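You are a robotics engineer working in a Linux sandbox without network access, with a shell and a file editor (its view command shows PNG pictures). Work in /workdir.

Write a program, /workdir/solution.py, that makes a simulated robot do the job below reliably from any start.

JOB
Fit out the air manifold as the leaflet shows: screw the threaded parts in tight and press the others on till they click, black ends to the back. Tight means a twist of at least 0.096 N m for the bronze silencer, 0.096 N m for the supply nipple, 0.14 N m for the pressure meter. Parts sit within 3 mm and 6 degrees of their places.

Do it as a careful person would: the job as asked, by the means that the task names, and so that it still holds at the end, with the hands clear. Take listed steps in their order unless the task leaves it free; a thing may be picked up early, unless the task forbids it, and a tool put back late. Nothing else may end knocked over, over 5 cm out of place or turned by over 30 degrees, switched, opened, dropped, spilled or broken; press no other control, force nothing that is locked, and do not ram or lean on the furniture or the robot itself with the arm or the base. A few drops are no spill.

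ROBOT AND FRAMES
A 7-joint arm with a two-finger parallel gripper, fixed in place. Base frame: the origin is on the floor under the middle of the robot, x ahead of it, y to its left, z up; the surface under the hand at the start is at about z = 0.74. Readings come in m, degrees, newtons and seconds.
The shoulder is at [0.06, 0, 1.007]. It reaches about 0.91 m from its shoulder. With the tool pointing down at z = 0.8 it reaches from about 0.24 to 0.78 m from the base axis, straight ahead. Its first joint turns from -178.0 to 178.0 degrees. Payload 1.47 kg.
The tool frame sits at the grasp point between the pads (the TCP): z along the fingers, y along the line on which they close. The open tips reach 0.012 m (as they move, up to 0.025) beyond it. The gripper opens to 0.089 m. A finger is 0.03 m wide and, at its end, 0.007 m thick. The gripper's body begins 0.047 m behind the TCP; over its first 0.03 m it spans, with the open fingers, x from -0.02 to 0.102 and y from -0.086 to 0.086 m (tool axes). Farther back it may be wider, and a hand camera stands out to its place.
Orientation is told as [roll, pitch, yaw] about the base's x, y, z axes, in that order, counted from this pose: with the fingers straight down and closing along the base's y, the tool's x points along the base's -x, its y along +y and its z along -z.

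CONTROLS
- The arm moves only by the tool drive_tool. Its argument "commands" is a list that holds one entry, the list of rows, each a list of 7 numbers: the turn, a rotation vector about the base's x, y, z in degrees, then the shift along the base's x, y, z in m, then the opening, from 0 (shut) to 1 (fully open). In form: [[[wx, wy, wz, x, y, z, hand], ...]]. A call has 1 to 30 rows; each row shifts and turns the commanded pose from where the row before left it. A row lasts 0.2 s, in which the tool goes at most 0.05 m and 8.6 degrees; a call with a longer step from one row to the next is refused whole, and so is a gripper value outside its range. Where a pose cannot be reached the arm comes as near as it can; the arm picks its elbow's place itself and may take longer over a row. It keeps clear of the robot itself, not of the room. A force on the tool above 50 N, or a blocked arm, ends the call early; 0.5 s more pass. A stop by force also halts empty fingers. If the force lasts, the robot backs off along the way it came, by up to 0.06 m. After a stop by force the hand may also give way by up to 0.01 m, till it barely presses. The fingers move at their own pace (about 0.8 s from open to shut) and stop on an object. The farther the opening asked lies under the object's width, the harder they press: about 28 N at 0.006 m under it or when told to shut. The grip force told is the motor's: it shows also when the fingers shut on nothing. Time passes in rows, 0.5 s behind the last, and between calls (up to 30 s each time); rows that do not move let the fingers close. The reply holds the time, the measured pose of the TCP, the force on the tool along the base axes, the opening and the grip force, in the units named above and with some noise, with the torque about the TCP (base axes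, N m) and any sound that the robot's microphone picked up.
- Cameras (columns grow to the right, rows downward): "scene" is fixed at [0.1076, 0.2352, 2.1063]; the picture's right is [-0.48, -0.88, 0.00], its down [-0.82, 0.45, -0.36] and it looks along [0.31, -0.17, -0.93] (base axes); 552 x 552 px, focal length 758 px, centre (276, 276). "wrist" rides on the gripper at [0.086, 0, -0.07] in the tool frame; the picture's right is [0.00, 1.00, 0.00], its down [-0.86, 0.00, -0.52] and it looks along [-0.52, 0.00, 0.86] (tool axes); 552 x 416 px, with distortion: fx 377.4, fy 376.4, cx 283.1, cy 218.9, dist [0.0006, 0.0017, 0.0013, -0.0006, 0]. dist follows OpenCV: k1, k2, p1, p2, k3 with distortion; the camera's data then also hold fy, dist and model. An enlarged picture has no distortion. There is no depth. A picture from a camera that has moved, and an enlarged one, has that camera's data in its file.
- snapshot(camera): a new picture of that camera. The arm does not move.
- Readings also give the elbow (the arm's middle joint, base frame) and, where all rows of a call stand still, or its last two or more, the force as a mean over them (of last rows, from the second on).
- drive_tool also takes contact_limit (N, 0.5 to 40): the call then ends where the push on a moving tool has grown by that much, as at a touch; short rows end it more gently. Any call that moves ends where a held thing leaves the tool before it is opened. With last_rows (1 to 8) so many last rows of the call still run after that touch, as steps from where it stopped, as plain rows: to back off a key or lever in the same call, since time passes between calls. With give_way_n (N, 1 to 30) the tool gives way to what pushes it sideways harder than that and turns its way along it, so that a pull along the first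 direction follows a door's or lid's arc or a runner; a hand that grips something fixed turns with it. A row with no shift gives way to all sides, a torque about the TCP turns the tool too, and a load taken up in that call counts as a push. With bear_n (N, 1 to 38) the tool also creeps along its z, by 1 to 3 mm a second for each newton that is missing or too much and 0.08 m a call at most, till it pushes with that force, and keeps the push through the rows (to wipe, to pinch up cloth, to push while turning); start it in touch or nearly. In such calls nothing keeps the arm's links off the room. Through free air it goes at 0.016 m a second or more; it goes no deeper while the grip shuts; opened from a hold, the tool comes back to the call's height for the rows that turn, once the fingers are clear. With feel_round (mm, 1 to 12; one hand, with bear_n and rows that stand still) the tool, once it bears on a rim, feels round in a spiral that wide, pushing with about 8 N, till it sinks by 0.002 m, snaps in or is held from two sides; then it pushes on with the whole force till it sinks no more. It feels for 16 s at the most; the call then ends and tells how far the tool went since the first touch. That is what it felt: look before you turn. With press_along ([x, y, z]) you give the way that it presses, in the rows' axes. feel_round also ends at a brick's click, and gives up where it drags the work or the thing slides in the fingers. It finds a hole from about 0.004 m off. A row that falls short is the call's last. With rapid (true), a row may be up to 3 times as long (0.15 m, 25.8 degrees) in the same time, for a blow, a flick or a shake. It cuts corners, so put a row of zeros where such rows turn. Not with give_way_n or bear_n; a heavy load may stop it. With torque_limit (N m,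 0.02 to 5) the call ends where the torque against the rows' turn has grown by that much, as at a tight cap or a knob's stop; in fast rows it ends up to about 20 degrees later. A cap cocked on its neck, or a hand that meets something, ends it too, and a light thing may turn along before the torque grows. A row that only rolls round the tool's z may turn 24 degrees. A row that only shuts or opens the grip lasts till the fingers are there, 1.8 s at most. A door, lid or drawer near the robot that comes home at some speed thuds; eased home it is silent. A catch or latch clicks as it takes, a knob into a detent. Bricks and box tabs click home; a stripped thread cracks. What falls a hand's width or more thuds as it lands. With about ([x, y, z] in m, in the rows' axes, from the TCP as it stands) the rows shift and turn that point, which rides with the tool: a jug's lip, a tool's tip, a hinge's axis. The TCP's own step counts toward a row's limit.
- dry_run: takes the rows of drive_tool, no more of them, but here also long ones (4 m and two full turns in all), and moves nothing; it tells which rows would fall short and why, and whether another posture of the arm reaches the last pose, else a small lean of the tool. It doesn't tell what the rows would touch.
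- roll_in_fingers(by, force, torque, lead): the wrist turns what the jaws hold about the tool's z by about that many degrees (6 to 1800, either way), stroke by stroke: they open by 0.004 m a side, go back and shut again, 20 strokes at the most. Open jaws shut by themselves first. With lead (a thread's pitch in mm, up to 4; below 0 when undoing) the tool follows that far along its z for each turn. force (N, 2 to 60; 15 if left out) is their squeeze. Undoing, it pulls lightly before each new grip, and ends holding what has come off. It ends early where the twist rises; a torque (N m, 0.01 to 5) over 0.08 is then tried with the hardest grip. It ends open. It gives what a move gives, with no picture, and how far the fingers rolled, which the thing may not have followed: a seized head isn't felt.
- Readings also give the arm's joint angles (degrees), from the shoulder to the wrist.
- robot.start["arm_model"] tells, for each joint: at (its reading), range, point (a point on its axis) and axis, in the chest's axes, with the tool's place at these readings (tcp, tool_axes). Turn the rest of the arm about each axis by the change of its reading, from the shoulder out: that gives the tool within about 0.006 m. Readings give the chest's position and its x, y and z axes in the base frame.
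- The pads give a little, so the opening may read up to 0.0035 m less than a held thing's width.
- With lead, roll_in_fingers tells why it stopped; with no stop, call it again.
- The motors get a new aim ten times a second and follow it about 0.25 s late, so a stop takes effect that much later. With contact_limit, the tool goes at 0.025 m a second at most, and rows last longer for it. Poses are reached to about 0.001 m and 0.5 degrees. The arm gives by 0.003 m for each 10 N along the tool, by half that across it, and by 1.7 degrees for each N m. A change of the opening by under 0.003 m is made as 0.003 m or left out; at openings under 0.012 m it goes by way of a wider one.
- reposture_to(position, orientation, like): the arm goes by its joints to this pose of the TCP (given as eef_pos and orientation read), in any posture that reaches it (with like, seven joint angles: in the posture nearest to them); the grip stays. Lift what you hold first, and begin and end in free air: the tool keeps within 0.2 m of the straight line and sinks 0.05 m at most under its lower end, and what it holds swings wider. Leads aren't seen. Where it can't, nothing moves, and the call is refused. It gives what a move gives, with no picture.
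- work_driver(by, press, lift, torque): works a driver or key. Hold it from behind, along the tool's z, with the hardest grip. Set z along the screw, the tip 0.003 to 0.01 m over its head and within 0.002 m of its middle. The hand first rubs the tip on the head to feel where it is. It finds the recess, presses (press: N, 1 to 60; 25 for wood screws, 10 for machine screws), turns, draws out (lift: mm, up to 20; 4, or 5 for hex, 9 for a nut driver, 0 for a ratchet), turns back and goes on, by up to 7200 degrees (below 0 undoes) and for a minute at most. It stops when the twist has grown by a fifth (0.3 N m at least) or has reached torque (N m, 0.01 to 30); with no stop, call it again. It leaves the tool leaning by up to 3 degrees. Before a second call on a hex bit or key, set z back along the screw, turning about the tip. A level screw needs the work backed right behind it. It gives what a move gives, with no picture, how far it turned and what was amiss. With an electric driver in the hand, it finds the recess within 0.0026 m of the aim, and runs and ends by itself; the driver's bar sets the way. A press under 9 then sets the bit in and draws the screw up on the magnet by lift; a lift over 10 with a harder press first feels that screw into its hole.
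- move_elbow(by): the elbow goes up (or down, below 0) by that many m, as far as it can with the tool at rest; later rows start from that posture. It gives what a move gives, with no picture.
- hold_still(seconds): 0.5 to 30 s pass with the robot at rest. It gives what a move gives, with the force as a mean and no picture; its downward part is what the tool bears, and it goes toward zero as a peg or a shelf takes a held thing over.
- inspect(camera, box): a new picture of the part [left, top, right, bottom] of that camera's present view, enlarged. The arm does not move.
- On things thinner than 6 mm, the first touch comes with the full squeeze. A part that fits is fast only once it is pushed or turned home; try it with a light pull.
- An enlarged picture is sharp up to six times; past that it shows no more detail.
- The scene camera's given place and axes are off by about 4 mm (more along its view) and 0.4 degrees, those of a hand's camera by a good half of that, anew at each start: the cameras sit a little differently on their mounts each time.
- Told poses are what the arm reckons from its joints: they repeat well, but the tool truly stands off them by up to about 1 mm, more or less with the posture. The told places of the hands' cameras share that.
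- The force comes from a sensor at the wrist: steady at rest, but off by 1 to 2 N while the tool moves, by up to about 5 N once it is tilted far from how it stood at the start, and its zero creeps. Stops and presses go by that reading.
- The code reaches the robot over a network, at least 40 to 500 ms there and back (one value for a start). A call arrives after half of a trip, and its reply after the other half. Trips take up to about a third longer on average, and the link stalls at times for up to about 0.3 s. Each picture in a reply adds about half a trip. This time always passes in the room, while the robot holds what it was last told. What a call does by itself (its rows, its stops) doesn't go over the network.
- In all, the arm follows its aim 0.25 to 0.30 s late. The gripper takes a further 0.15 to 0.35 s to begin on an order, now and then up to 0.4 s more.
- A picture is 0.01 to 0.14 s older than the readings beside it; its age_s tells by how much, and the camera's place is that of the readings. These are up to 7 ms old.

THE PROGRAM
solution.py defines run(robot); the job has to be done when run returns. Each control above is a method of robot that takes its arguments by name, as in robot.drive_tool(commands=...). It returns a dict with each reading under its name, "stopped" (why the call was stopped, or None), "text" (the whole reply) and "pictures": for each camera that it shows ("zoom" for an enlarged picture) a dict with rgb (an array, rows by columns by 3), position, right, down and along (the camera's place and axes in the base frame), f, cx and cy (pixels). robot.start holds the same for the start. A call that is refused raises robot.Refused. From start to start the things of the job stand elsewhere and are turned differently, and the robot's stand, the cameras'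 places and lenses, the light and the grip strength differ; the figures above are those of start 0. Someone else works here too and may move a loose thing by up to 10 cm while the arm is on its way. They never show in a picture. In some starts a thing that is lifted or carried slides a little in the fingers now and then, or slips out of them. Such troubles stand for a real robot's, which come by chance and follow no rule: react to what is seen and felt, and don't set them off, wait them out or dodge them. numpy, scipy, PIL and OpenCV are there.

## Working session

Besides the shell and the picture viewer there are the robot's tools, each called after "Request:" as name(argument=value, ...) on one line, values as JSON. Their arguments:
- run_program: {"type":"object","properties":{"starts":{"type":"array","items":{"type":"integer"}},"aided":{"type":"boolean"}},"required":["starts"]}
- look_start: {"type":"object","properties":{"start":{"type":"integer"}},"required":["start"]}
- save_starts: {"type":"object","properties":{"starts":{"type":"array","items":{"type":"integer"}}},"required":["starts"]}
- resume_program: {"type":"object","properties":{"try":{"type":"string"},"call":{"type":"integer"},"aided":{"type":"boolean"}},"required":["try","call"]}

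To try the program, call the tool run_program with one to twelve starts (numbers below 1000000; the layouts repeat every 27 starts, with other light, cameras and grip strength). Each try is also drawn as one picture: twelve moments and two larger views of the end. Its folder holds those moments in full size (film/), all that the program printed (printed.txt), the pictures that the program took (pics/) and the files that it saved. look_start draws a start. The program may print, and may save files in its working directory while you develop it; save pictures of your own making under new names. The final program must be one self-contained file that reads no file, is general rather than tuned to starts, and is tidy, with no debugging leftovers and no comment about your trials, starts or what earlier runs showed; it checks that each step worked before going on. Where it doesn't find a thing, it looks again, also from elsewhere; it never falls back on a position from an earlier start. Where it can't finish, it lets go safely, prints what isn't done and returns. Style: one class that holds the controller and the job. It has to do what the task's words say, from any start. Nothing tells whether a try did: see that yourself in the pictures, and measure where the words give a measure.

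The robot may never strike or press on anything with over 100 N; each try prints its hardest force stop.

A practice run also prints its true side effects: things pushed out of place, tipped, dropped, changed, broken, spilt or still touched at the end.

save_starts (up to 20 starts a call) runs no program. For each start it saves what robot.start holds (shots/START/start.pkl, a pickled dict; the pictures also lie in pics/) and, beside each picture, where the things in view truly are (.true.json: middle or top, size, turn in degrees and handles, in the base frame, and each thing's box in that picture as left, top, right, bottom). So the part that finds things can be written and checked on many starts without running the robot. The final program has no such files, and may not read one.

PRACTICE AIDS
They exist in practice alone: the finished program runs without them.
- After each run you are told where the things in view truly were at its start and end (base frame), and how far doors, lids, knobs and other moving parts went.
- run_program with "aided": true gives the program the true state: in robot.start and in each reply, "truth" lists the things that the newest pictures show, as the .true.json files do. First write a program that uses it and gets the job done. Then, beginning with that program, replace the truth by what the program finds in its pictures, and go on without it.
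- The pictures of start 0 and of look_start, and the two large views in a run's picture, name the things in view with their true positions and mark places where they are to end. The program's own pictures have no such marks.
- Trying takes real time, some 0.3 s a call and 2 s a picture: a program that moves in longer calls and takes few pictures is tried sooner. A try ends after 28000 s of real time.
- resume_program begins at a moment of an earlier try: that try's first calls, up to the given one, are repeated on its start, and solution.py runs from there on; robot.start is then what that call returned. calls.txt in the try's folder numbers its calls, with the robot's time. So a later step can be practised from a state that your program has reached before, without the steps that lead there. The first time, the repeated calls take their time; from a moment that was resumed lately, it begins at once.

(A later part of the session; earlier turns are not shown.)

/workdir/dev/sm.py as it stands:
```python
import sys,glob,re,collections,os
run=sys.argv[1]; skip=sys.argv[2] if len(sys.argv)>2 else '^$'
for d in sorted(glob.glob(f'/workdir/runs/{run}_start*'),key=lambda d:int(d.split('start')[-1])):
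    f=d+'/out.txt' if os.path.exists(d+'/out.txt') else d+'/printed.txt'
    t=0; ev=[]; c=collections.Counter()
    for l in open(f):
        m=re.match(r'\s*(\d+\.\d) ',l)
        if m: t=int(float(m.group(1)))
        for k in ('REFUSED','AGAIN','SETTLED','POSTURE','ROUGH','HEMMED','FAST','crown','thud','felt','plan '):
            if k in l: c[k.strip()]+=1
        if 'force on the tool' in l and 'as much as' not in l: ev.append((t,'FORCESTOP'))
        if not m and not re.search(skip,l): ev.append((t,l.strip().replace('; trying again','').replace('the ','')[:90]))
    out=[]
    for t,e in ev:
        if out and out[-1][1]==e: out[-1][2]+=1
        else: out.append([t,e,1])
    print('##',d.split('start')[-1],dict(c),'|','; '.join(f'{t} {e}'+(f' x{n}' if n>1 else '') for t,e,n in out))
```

Request:
run_program(starts=[30,31,32,33,34,35,38,45,46,47,48,49], aided=true)

```text
start 30: the program ran to its end; ended at 1590 s after 831 calls; force stops 0; side effects: none; picture: runs/024_start30/film.png
truly, at the start (base frame, m): red solenoid valve middle [0.497, 0.188, 0.752], turned -8.0 degrees; green solenoid valve middle [0.428, 0.334, 0.752], turned -36.0 degrees; blue solenoid valve middle [0.478, 0.529, 0.752], turned 52.0 degrees; blanking plate middle [0.61, 0.327, 0.749], turned 125.0 degrees; hose fitting middle [0.545, -0.157, 0.748], turned -26.0 degrees; hose fitting middle [0.483, -0.019, 0.748], turned -151.0 degrees; hose fitting middle [0.405, -0.184, 0.748], turned 48.0 degrees; port stopper middle [0.719, -0.305, 0.748], turned -98.0 degrees; bronze silencer middle [0.39, -0.112, 0.749], turned -50.0 degrees; bronze silencer middle [0.647, -0.095, 0.749], turned -24.0 degrees; supply nipple middle [0.758, -0.097, 0.75], turned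 -32.0 degrees; pressure meter middle [0.729, 0.007, 0.759], turned -97.0 degrees; regulator cap middle [0.721, 0.227, 0.752], turned 76.0 degrees
truly, at the end (base frame, m): red solenoid valve middle [0.635, 0.163, 0.801], turned -90.0 degrees; green solenoid valve middle [0.635, 0.121, 0.801], turned -90.0 degrees; blue solenoid valve middle [0.635, 0.079, 0.801], turned -90.0 degrees; blanking plate middle [0.635, 0.037, 0.785], turned -90.0 degrees; hose fitting middle [0.577, 0.163, 0.782], turned -48.0 degrees; hose fitting middle [0.577, 0.121, 0.782], turned -19.0 degrees; hose fitting middle [0.577, 0.079, 0.782], turned -59.0 degrees; port stopper middle [0.577, 0.037, 0.78], turned 40.0 degrees; bronze silencer middle [0.578, -0.01, 0.79], turned -104.0 degrees; bronze silencer middle [0.652, -0.01, 0.79], turned -119.0 degrees; supply nipple middle [0.615, -0.041, 0.789], turned 59.0 degrees; pressure meter middle [0.585, 0.222, 0.786], turned -66.0 degrees; regulator cap middle [0.648, 0.22, 0.788], turned 68.0 degrees; valve block leaflet middle [0.903, 0.115, 0.873], turned -89.0 degrees

start 31: the program ran to its end; ended at 1642 s after 831 calls; force stops 0; side effects: none; picture: runs/024_start31/film.png
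truly, at the start (base frame, m): red solenoid valve middle [0.386, 0.106, 0.752], turned 43.0 degrees; green solenoid valve middle [0.656, 0.481, 0.752], turned 18.0 degrees; blue solenoid valve middle [0.322, 0.319, 0.752], turned -162.0 degrees; blanking plate middle [0.504, 0.291, 0.749], turned 135.0 degrees; hose fitting middle [0.664, -0.266, 0.748], turned -51.0 degrees; hose fitting middle [0.641, -0.034, 0.748], turned -24.0 degrees; hose fitting middle [0.436, 0.028, 0.748], turned 142.0 degrees; port stopper middle [0.408, -0.421, 0.748], turned -124.0 degrees; bronze silencer middle [0.694, 0.139, 0.749], turned 122.0 degrees; bronze silencer middle [0.706, -0.028, 0.749], turned 64.0 degrees; supply nipple middle [0.599, -0.414, 0.75], turned 134.0 degrees; pressure meter middle [0.51, -0.141, 0.759], turned 30.0 degrees; regulator cap middle [0.439, 0.424, 0.752], turned 54.0 degrees; valve block leaflet middle [0.849, 0.069, 0.873], turned -86.0 degrees
truly, at the end (base frame, m): red solenoid valve middle [0.585, 0.113, 0.801], turned -90.0 degrees; green solenoid valve middle [0.585, 0.071, 0.801], turned -90.0 degrees; blue solenoid valve middle [0.585, 0.029, 0.801], turned -90.0 degrees; blanking plate middle [0.585, -0.013, 0.785], turned -90.0 degrees; hose fitting middle [0.527, 0.113, 0.782], turned 81.0 degrees; hose fitting middle [0.527, 0.071, 0.782], turned -39.0 degrees; hose fitting middle [0.527, 0.029, 0.782], turned -36.0 degrees; port stopper middle [0.527, -0.013, 0.78], turned -45.0 degrees; bronze silencer middle [0.602, -0.06, 0.79], turned -90.0 degrees; bronze silencer middle [0.528, -0.06, 0.79], turned 75.0 degrees; supply nipple middle [0.565, -0.091, 0.789], turned -77.0 degrees; pressure meter middle [0.535, 0.172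, 0.786], turned 62.0 degrees; regulator cap middle [0.598, 0.17, 0.788], turned 9.0 degrees; valve block leaflet middle [0.849, 0.069, 0.873], turned -86.0 degrees

start 32: the program ran to its end; ended at 1611 s after 817 calls; force stops 0; side effects: none; picture: runs/024_start32/film.png
truly, at the start (base frame, m): red solenoid valve middle [0.565, 0.311, 0.752], turned -178.0 degrees; green solenoid valve middle [0.804, 0.398, 0.752], turned 130.0 degrees; blue solenoid valve middle [0.337, 0.382, 0.752], turned -135.0 degrees; blanking plate middle [0.648, 0.346, 0.749], turned -179.0 degrees; hose fitting middle [0.489, 0.088, 0.748], turned 124.0 degrees; hose fitting middle [0.672, -0.095, 0.748], turned 149.0 degrees; hose fitting middle [0.658, -0.227, 0.748], turned -156.0 degrees; port stopper middle [0.647, -0.304, 0.748], turned 54.0 degrees; bronze silencer middle [0.748, -0.376, 0.749], turned 119.0 degrees; bronze silencer middle [0.568, -0.396, 0.749], turned -121.0 degrees; supply nipple middle [0.772, -0.256, 0.75], turned -97.0 degrees; pressure meter middle [0.452, -0.3, 0.759], turned -59.0 degrees; regulator cap middle [0.605, 0.446, 0.752], turned -64.0 degrees; valve block leaflet middle [0.821, 0.012, 0.873], turned -91.0 degrees
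truly, at the end (base frame, m): red solenoid valve middle [0.585, 0.113, 0.801], turned -90.0 degrees; green solenoid valve middle [0.585, 0.071, 0.801], turned -90.0 degrees; blue solenoid valve middle [0.585, 0.029, 0.801], turned -90.0 degrees; blanking plate middle [0.585, -0.013, 0.785], turned -90.0 degrees; hose fitting middle [0.527, 0.029, 0.782], turned 26.0 degrees; hose fitting middle [0.527, 0.071, 0.782], turned 5.0 degrees; hose fitting middle [0.527, 0.113, 0.782], turned -51.0 degrees; port stopper middle [0.527, -0.013, 0.78], turned -18.0 degrees; bronze silencer middle [0.528, -0.06, 0.79], turned -108.0 degrees; bronze silencer middle [0.602, -0.06, 0.79], turned -120.0 degrees; supply nipple middle [0.565, -0.091, 0.789], turned -60.0 degrees; pressure meter middle [0.535, 0.172, 0.786], turned -8.0 degrees; regulator cap middle [0.598, 0.17, 0.788], turned -89.0 degrees; valve block leaflet middle [0.821, 0.012, 0.873], turned -91.0 degrees

start 33: the program ran to its end; ended at 1835 s after 983 calls; force stops 0; side effects: none; picture: runs/024_start33/film.png
truly, at the start (base frame, m): red solenoid valve middle [0.42, 0.413, 0.752], turned -101.0 degrees; green solenoid valve middle [0.496, 0.184, 0.752], turned -16.0 degrees; blue solenoid valve middle [0.381, 0.22, 0.752], turned 5.0 degrees; blanking plate middle [0.727, 0.076, 0.749], turned -153.0 degrees; hose fitting middle [0.724, 0.006, 0.748], turned -137.0 degrees; hose fitting middle [0.546, -0.432, 0.748], turned -158.0 degrees; hose fitting middle [0.718, -0.047, 0.748], turned 139.0 degrees; port stopper middle [0.52, -0.352, 0.748], turned 116.0 degrees; bronze silencer middle [0.536, 0.054, 0.749], turned -56.0 degrees; bronze silencer middle [0.714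, -0.125, 0.749], turned 99.0 degrees; supply nipple middle [0.475, -0.217, 0.75], turned 109.0 degrees; pressure meter middle [0.756, -0.388, 0.759], turned -149.0 degrees; regulator cap middle [0.684, 0.41, 0.752], turned -168.0 degrees
truly, at the end (base frame, m): red solenoid valve middle [0.635, 0.113, 0.801], turned -90.0 degrees; green solenoid valve middle [0.635, 0.071, 0.801], turned -90.0 degrees; blue solenoid valve middle [0.635, 0.029, 0.801], turned -90.0 degrees; blanking plate middle [0.635, -0.013, 0.785], turned -90.0 degrees; hose fitting middle [0.577, 0.029, 0.782], turned -75.0 degrees; hose fitting middle [0.577, 0.113, 0.782], turned 47.0 degrees; hose fitting middle [0.577, 0.071, 0.782], turned 47.0 degrees; port stopper middle [0.577, -0.013, 0.78], turned -24.0 degrees; bronze silencer middle [0.652, -0.06, 0.79], turned -164.0 degrees; bronze silencer middle [0.578, -0.06, 0.79], turned -134.0 degrees; supply nipple middle [0.615, -0.091, 0.789], turned 88.0 degrees; pressure meter middle [0.585, 0.172, 0.786], turned 25.0 degrees; regulator cap middle [0.648, 0.17, 0.788], turned -70.0 degrees; valve block leaflet middle [0.884, 0.037, 0.873], turned -93.0 degrees

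start 34: the program ran to its end; ended at 1797 s after 861 calls; force stops 0; side effects: none; picture: runs/024_start34/film.png
truly, at the start (base frame, m): red solenoid valve middle [0.504, 0.353, 0.752], turned -164.0 degrees; green solenoid valve middle [0.46, 0.2, 0.752], turned -125.0 degrees; blue solenoid valve middle [0.614, 0.42, 0.752], turned -32.0 degrees; blanking plate middle [0.513, 0.453, 0.749], turned 112.0 degrees; hose fitting middle [0.729, -0.1, 0.748], turned -78.0 degrees; hose fitting middle [0.477, -0.142, 0.748], turned 65.0 degrees; hose fitting middle [0.818, -0.227, 0.748], turned 107.0 degrees; port stopper middle [0.405, -0.258, 0.748], turned -155.0 degrees; bronze silencer middle [0.709, -0.174, 0.749], turned -169.0 degrees; bronze silencer middle [0.481, -0.05, 0.749], turned 104.0 degrees; supply nipple middle [0.592, -0.393, 0.75], turned -35.0 degrees; pressure meter middle [0.696, -0.343, 0.759], turned 116.0 degrees; regulator cap middle [0.727, 0.168, 0.752], turned -139.0 degrees
truly, at the end (base frame, m): red solenoid valve middle [0.635, 0.113, 0.801], turned -90.0 degrees; green solenoid valve middle [0.635, 0.071, 0.801], turned -90.0 degrees; blue solenoid valve middle [0.635, 0.029, 0.801], turned -90.0 degrees; blanking plate middle [0.635, -0.013, 0.785], turned -90.0 degrees; hose fitting middle [0.577, 0.029, 0.782], turned -61.0 degrees; hose fitting middle [0.577, 0.113, 0.782], turned -85.0 degrees; hose fitting middle [0.577, 0.071, 0.782], turned 17.0 degrees; port stopper middle [0.577, -0.013, 0.78], turned -99.0 degrees; bronze silencer middle [0.578, -0.06, 0.79], turned -135.0 degrees; bronze silencer middle [0.652, -0.06, 0.79], turned -105.0 degrees; supply nipple middle [0.615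, -0.091, 0.789], turned 90.0 degrees; pressure meter middle [0.585, 0.172, 0.786], turned 161.0 degrees; regulator cap middle [0.648, 0.17, 0.788], turned -134.0 degrees; valve block leaflet middle [0.908, 0.036, 0.873], turned -95.0 degrees

start 35: the program ran to its end; ended at 1700 s after 839 calls; force stops 0; side effects: none; picture: runs/024_start35/film.png
truly, at the start (base frame, m): red solenoid valve middle [0.718, 0.219, 0.752], turned -35.0 degrees; green solenoid valve middle [0.798, 0.359, 0.752], turned 172.0 degrees; blue solenoid valve middle [0.726, 0.446, 0.752], turned -170.0 degrees; blanking plate middle [0.492, 0.147, 0.749], turned 9.0 degrees; hose fitting middle [0.699, -0.183, 0.748], turned -53.0 degrees; hose fitting middle [0.571, -0.386, 0.748], turned -74.0 degrees; hose fitting middle [0.642, -0.245, 0.763], turned 112.0 degrees; port stopper middle [0.702, -0.377, 0.748], turned 164.0 degrees; bronze silencer middle [0.816, -0.255, 0.749], turned -147.0 degrees; bronze silencer middle [0.731, 0.069, 0.749], turned 77.0 degrees; supply nipple middle [0.372, -0.075, 0.75], turned -167.0 degrees; pressure meter middle [0.464, -0.281, 0.759], turned 131.0 degrees; regulator cap middle [0.634, 0.365, 0.752], turned 40.0 degrees
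truly, at the end (base frame, m): red solenoid valve middle [0.635, 0.113, 0.801], turned -90.0 degrees; green solenoid valve middle [0.635, 0.071, 0.801], turned -90.0 degrees; blue solenoid valve middle [0.635, 0.029, 0.801], turned -90.0 degrees; blanking plate middle [0.635, -0.013, 0.785], turned -90.0 degrees; hose fitting middle [0.577, 0.071, 0.782], turned 49.0 degrees; hose fitting middle [0.577, 0.029, 0.782], turned 57.0 degrees; hose fitting middle [0.577, 0.113, 0.782], turned 158.0 degrees; port stopper middle [0.577, -0.013, 0.78], turned -41.0 degrees; bronze silencer middle [0.652, -0.06, 0.79], turned -76.0 degrees; bronze silencer middle [0.578, -0.06, 0.79], turned 180.0 degrees; supply nipple middle [0.615, -0.091, 0.789], turned 46.0 degrees; pressure meter middle [0.585, 0.172, 0.786], turned 145.0 degrees; regulator cap middle [0.648, 0.17, 0.788], turned 55.0 degrees; valve block leaflet middle [0.871, 0.064, 0.873], turned -89.0 degrees

start 38: the program ran to its end; ended at 2109 s after 946 calls; force stops 0; side effects: none; picture: runs/024_start38/film.png
truly, at the start (base frame, m): red solenoid valve middle [0.602, 0.286, 0.752], turned 176.0 degrees; green solenoid valve middle [0.369, 0.284, 0.752], turned -172.0 degrees; blue solenoid valve middle [0.535, 0.508, 0.752], turned -78.0 degrees; blanking plate middle [0.836, 0.285, 0.749], turned -110.0 degrees; hose fitting middle [0.468, -0.091, 0.748], turned 54.0 degrees; hose fitting middle [0.453, -0.241, 0.748], turned 151.0 degrees; hose fitting middle [0.735, -0.196, 0.748], turned -70.0 degrees; port stopper middle [0.546, -0.137, 0.748], turned 127.0 degrees; bronze silencer middle [0.55, -0.362, 0.749], turned -54.0 degrees; bronze silencer middle [0.742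, -0.125, 0.749], turned 20.0 degrees; supply nipple middle [0.604, -0.143, 0.75], turned -74.0 degrees; pressure meter middle [0.455, -0.179, 0.759], turned -30.0 degrees; regulator cap middle [0.714, 0.168, 0.752], turned -115.0 degrees
truly, at the end (base frame, m): red solenoid valve middle [0.635, 0.113, 0.801], turned -90.0 degrees; green solenoid valve middle [0.635, 0.071, 0.801], turned -90.0 degrees; blue solenoid valve middle [0.635, 0.029, 0.801], turned -90.0 degrees; blanking plate middle [0.635, -0.013, 0.785], turned -90.0 degrees; hose fitting middle [0.577, 0.071, 0.782], turned -47.0 degrees; hose fitting middle [0.577, 0.029, 0.782], turned -53.0 degrees; hose fitting middle [0.577, 0.113, 0.782], turned -102.0 degrees; port stopper middle [0.577, -0.013, 0.78], turned -26.0 degrees; bronze silencer middle [0.578, -0.06, 0.79], turned -120.0 degrees; bronze silencer middle [0.652, -0.06, 0.79], turned -134.0 degrees; supply nipple middle [0.615, -0.091, 0.789], turned 66.0 degrees; pressure meter middle [0.585, 0.172, 0.786], turned 49.0 degrees; regulator cap middle [0.648, 0.17, 0.788], turned -120.0 degrees; valve block leaflet middle [0.9, 0.025, 0.873], turned -86.0 degrees

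start 45: the program ran to its end; ended at 1667 s after 864 calls; force stops 0; side effects: none; picture: runs/024_start45/film.png
truly, at the start (base frame, m): red solenoid valve middle [0.667, 0.169, 0.752], turned 155.0 degrees; green solenoid valve middle [0.423, 0.181, 0.752], turned 91.0 degrees; blue solenoid valve middle [0.442, 0.359, 0.752], turned 88.0 degrees; blanking plate middle [0.605, 0.427, 0.749], turned -149.0 degrees; hose fitting middle [0.459, -0.119, 0.748], turned 14.0 degrees; hose fitting middle [0.436, -0.194, 0.748], turned 89.0 degrees; hose fitting middle [0.371, -0.273, 0.748], turned 1.0 degrees; port stopper middle [0.686, -0.337, 0.748], turned -59.0 degrees; bronze silencer middle [0.705, -0.259, 0.749], turned 99.0 degrees; bronze silencer middle [0.676, -0.128, 0.749], turned -114.0 degrees; supply nipple middle [0.518, -0.107, 0.75], turned -99.0 degrees; pressure meter middle [0.675, -0.02, 0.759], turned -101.0 degrees; regulator cap middle [0.606, 0.329, 0.752], turned -75.0 degrees
truly, at the end (base frame, m): red solenoid valve middle [0.585, 0.163, 0.801], turned -90.0 degrees; green solenoid valve middle [0.585, 0.121, 0.801], turned -90.0 degrees; blue solenoid valve middle [0.585, 0.079, 0.801], turned -90.0 degrees; blanking plate middle [0.585, 0.037, 0.785], turned -89.0 degrees; hose fitting middle [0.527, 0.163, 0.782], turned 39.0 degrees; hose fitting middle [0.527, 0.079, 0.782], turned 24.0 degrees; hose fitting middle [0.527, 0.121, 0.782], turned 88.0 degrees; port stopper middle [0.527, 0.037, 0.78], turned -83.0 degrees; bronze silencer middle [0.528, -0.01, 0.79], turned -121.0 degrees; bronze silencer middle [0.602, -0.01, 0.79], turned 61.0 degrees; supply nipple middle [0.565, -0.041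, 0.789], turned 76.0 degrees; pressure meter middle [0.535, 0.222, 0.786], turned -79.0 degrees; regulator cap middle [0.598, 0.22, 0.788], turned -73.0 degrees; valve block leaflet middle [0.839, 0.107, 0.873], turned -84.0 degrees

start 46: the program ran to its end; ended at 2078 s after 901 calls; force stops 0; side effects: none; picture: runs/024_start46/film.png
truly, at the start (base frame, m): red solenoid valve middle [0.592, 0.486, 0.752], turned -34.0 degrees; green solenoid valve middle [0.377, 0.127, 0.752], turned -105.0 degrees; blue solenoid valve middle [0.678, 0.39, 0.752], turned -176.0 degrees; blanking plate middle [0.455, 0.214, 0.749], turned -94.0 degrees; hose fitting middle [0.359, -0.095, 0.748], turned 57.0 degrees; hose fitting middle [0.682, -0.415, 0.748], turned -72.0 degrees; hose fitting middle [0.68, -0.233, 0.748], turned 97.0 degrees; bronze silencer middle [0.742, -0.2, 0.749], turned -63.0 degrees; bronze silencer middle [0.446, 0.065, 0.749], turned 120.0 degrees; supply nipple middle [0.658, -0.3, 0.75], turned -8.0 degrees; pressure meter middle [0.392, -0.238, 0.759], turned -163.0 degrees; regulator cap middle [0.447, 0.283, 0.752], turned -29.0 degrees
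truly, at the end (base frame, m): red solenoid valve middle [0.585, 0.163, 0.801], turned -90.0 degrees; green solenoid valve middle [0.585, 0.121, 0.801], turned -90.0 degrees; blue solenoid valve middle [0.585, 0.079, 0.801], turned -90.0 degrees; blanking plate middle [0.585, 0.037, 0.785], turned -90.0 degrees; hose fitting middle [0.527, 0.079, 0.782], turned 23.0 degrees; hose fitting middle [0.527, 0.121, 0.782], turned 28.0 degrees; hose fitting middle [0.527, 0.163, 0.782], turned 50.0 degrees; port stopper middle [0.527, 0.037, 0.78], turned -97.0 degrees; bronze silencer middle [0.602, -0.01, 0.79], turned -89.0 degrees; bronze silencer middle [0.528, -0.01, 0.79], turned 136.0 degrees; supply nipple middle [0.565, -0.041, 0.789], turned 31.0 degrees; pressure meter middle [0.535, 0.222, 0.786], turned -102.0 degrees; regulator cap middle [0.598, 0.22, 0.788], turned -76.0 degrees; valve block leaflet middle [0.816, 0.08, 0.873], turned -93.0 degrees

start 47: the program ran to its end; ended at 2747 s after 1201 calls; force stops 0; side effects: none; picture: runs/024_start47/film.png
truly, at the start (base frame, m): red solenoid valve middle [0.609, 0.362, 0.752], turned -80.0 degrees; green solenoid valve middle [0.516, 0.227, 0.752], turned -142.0 degrees; blue solenoid valve middle [0.644, 0.249, 0.752], turned 138.0 degrees; blanking plate middle [0.504, 0.054, 0.749], turned 168.0 degrees; hose fitting middle [0.62, -0.437, 0.748], turned 38.0 degrees; hose fitting middle [0.543, -0.071, 0.748], turned -48.0 degrees; hose fitting middle [0.692, -0.249, 0.763], turned -44.0 degrees; port stopper middle [0.498, -0.109, 0.748], turned -91.0 degrees; bronze silencer middle [0.703, -0.479, 0.749], turned -179.0 degrees; bronze silencer middle [0.766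, -0.087, 0.749], turned 164.0 degrees; supply nipple middle [0.57, -0.361, 0.75], turned 137.0 degrees; pressure meter middle [0.742, -0.26, 0.759], turned -107.0 degrees; regulator cap middle [0.796, 0.358, 0.752], turned 144.0 degrees
truly, at the end (base frame, m): red solenoid valve middle [0.685, 0.063, 0.801], turned -90.0 degrees; green solenoid valve middle [0.685, 0.021, 0.801], turned -90.0 degrees; blue solenoid valve middle [0.685, -0.021, 0.801], turned -90.0 degrees; blanking plate middle [0.685, -0.063, 0.785], turned -90.0 degrees; hose fitting middle [0.627, -0.021, 0.782], turned -76.0 degrees; hose fitting middle [0.627, 0.021, 0.782], turned -129.0 degrees; hose fitting middle [0.627, 0.063, 0.782], turned -10.0 degrees; port stopper middle [0.627, -0.063, 0.78], turned -78.0 degrees; bronze silencer middle [0.628, -0.11, 0.79], turned 91.0 degrees; bronze silencer middle [0.702, -0.11, 0.79], turned 122.0 degrees; supply nipple middle [0.665, -0.141, 0.789], turned 180.0 degrees; pressure meter middle [0.635, 0.122, 0.786], turned -66.0 degrees; regulator cap middle [0.698, 0.12, 0.788], turned 117.0 degrees; valve block leaflet middle [0.948, 0.03, 0.873], turned -100.0 degrees

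start 48: the program ran to its end; ended at 1591 s after 816 calls; force stops 0; side effects: none; picture: runs/024_start48/film.png
truly, at the start (base frame, m): red solenoid valve middle [0.549, 0.357, 0.752], turned -55.0 degrees; green solenoid valve middle [0.66, 0.293, 0.752], turned -120.0 degrees; blue solenoid valve middle [0.553, 0.258, 0.752], turned -4.0 degrees; blanking plate middle [0.411, 0.095, 0.749], turned -36.0 degrees; hose fitting middle [0.522, -0.083, 0.748], turned 75.0 degrees; hose fitting middle [0.791, -0.163, 0.748], turned -107.0 degrees; hose fitting middle [0.519, -0.164, 0.748], turned -8.0 degrees; port stopper middle [0.736, -0.189, 0.748], turned 18.0 degrees; bronze silencer middle [0.75, 0.155, 0.749], turned -76.0 degrees; bronze silencer middle [0.6, -0.431, 0.749], turned -162.0 degrees; supply nipple middle [0.447, -0.12, 0.75], turned 16.0 degrees; pressure meter middle [0.744, 0.023, 0.759], turned 84.0 degrees; regulator cap middle [0.788, 0.371, 0.752], turned 167.0 degrees
truly, at the end (base frame, m): red solenoid valve middle [0.635, 0.113, 0.801], turned -90.0 degrees; green solenoid valve middle [0.635, 0.071, 0.801], turned -90.0 degrees; blue solenoid valve middle [0.635, 0.029, 0.801], turned -90.0 degrees; blanking plate middle [0.635, -0.013, 0.785], turned -90.0 degrees; hose fitting middle [0.577, 0.071, 0.782], turned 59.0 degrees; hose fitting middle [0.577, 0.029, 0.782], turned 59.0 degrees; hose fitting middle [0.577, 0.113, 0.782], turned 58.0 degrees; port stopper middle [0.577, -0.013, 0.78], turned -58.0 degrees; bronze silencer middle [0.652, -0.06, 0.79], turned -104.0 degrees; bronze silencer middle [0.578, -0.06, 0.79], turned 73.0 degrees; supply nipple middle [0.615, -0.091, 0.789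], turned 90.0 degrees; pressure meter middle [0.585, 0.172, 0.786], turned 103.0 degrees; regulator cap middle [0.648, 0.17, 0.788], turned 71.0 degrees; valve block leaflet middle [0.901, 0.098, 0.873], turned -93.0 degrees

start 49: the program ran to its end; ended at 1870 s after 859 calls; force stops 0; side effects: none; picture: runs/024_start49/film.png
truly, at the start (base frame, m): red solenoid valve middle [0.383, 0.279, 0.752], turned 165.0 degrees; green solenoid valve middle [0.671, 0.128, 0.752], turned 26.0 degrees; blue solenoid valve middle [0.584, 0.288, 0.752], turned -16.0 degrees; blanking plate middle [0.481, 0.39, 0.749], turned 147.0 degrees; hose fitting middle [0.376, -0.485, 0.748], turned 60.0 degrees; hose fitting middle [0.465, -0.341, 0.748], turned -28.0 degrees; hose fitting middle [0.352, -0.283, 0.748], turned 86.0 degrees; port stopper middle [0.772, -0.313, 0.748], turned 106.0 degrees; bronze silencer middle [0.389, -0.067, 0.749], turned 27.0 degrees; bronze silencer middle [0.671, -0.156, 0.749], turned -114.0 degrees; supply nipple middle [0.756, -0.265, 0.75], turned 25.0 degrees; pressure meter middle [0.766, -0.484, 0.759], turned 38.0 degrees; regulator cap middle [0.419, 0.196, 0.752], turned -127.0 degrees
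truly, at the end (base frame, m): red solenoid valve middle [0.585, 0.013, 0.801], turned -90.0 degrees; green solenoid valve middle [0.585, -0.029, 0.801], turned -90.0 degrees; blue solenoid valve middle [0.585, -0.071, 0.801], turned -90.0 degrees; blanking plate middle [0.585, -0.113, 0.785], turned -90.0 degrees; hose fitting middle [0.527, -0.071, 0.782], turned 49.0 degrees; hose fitting middle [0.527, 0.013, 0.782], turned -95.0 degrees; hose fitting middle [0.527, -0.029, 0.782], turned -58.0 degrees; port stopper middle [0.527, -0.113, 0.78], turned 4.0 degrees; bronze silencer middle [0.528, -0.16, 0.79], turned -135.0 degrees; bronze silencer middle [0.602, -0.16, 0.79], turned -105.0 degrees; supply nipple middle [0.565, -0.191, 0.789], turned 46.0 degrees; pressure meter middle [0.535, 0.072, 0.786], turned 31.0 degrees; regulator cap middle [0.598, 0.07, 0.788], turned -166.0 degrees; valve block leaflet middle [0.83, -0.003, 0.873], turned -85.0 degrees
```

```bash
cd /workdir && python3 dev/sm.py 024 | head -150
```

```text
## 30 {'plan': 30, 'REFUSED': 4, 'HEMMED': 1, 'felt': 4, 'crown': 1} | 1584 all parts are fitted
## 31 {'plan': 30, 'SETTLED': 2, 'REFUSED': 3, 'HEMMED': 1, 'felt': 6, 'crown': 1, 'POSTURE': 1} | 1635 all parts are fitted
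## 32 {'plan': 30, 'REFUSED': 2, 'AGAIN': 1, 'SETTLED': 3, 'HEMMED': 1, 'felt': 5, 'POSTURE': 1} | 381 silencer: silencer is not where it was; 1605 all parts are fitted
## 33 {'plan': 38, 'REFUSED': 7, 'POSTURE': 1, 'HEMMED': 1, 'felt': 5, 'crown': 1, 'SETTLED': 1} | 218 silencer: silencer slipped out of fingers; 434 silencer: silencer is not where it was; 1458 fitting: fitting slipped out of fingers; 1829 all parts are fitted
## 34 {'plan': 30, 'REFUSED': 13, 'felt': 5, 'POSTURE': 8} | 883 red: arm was stopped on its way; 1014 green: arm was stopped on its way; 1790 all parts are fitted
## 35 {'plan': 30, 'felt': 6, 'REFUSED': 3, 'POSTURE': 2, 'crown': 1, 'SETTLED': 1} | 415 silencer: silencer slipped out of fingers; 698 nipple: nipple slipped out of fingers; 964 red: red slipped out of fingers; 1693 all parts are fitted
## 38 {'plan': 35, 'REFUSED': 10, 'HEMMED': 1, 'felt': 2, 'POSTURE': 3} | 149 meter: meter slipped out of fingers; 1525 fitting: fitting does not touch down where it should; 1529 fitting: fitting slipped out of fingers; 2102 all parts are fitted
## 45 {'plan': 32, 'REFUSED': 5, 'thud': 2, 'felt': 5, 'HEMMED': 1, 'POSTURE': 2, 'SETTLED': 2} | 353 silencer: silencer slipped out of fingers x2; 863 red: red slipped out of fingers x2; 1348 fitting: fitting slipped out of fingers; 1661 all parts are fitted
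## 46 {'plan': 33, 'REFUSED': 5, 'SETTLED': 2, 'HEMMED': 1, 'felt': 5, 'POSTURE': 1} | 475 silencer: silencer slipped out of fingers; 1275 blue: blue slipped out of fingers; 1683 fitting: fitting slipped out of fingers; 2070 all parts are fitted
## 47 {'plan': 36, 'SETTLED': 1, 'felt': 23, 'AGAIN': 20, 'REFUSED': 10, 'POSTURE': 7, 'crown': 1} | 325 silencer: silencer slipped out of fingers; 900 nipple: nipple does not find its hole; 953 nipple: nipple slipped out of fingers; 1195 cap: cap slipped out of fingers; 1406 cap: cap does not find its hole x3; 1771 cap: cap slipped out of fingers; 2037 green: arm was stopped on its way; 2739 all parts are fitted
## 48 {'plan': 31, 'REFUSED': 1, 'felt': 2} | 1585 all parts are fitted
## 49 {'plan': 32, 'REFUSED': 3, 'HEMMED': 1, 'SETTLED': 1, 'POSTURE': 1, 'felt': 3} | 309 silencer: silencer slipped out of fingers; 1863 all parts are fitted
```

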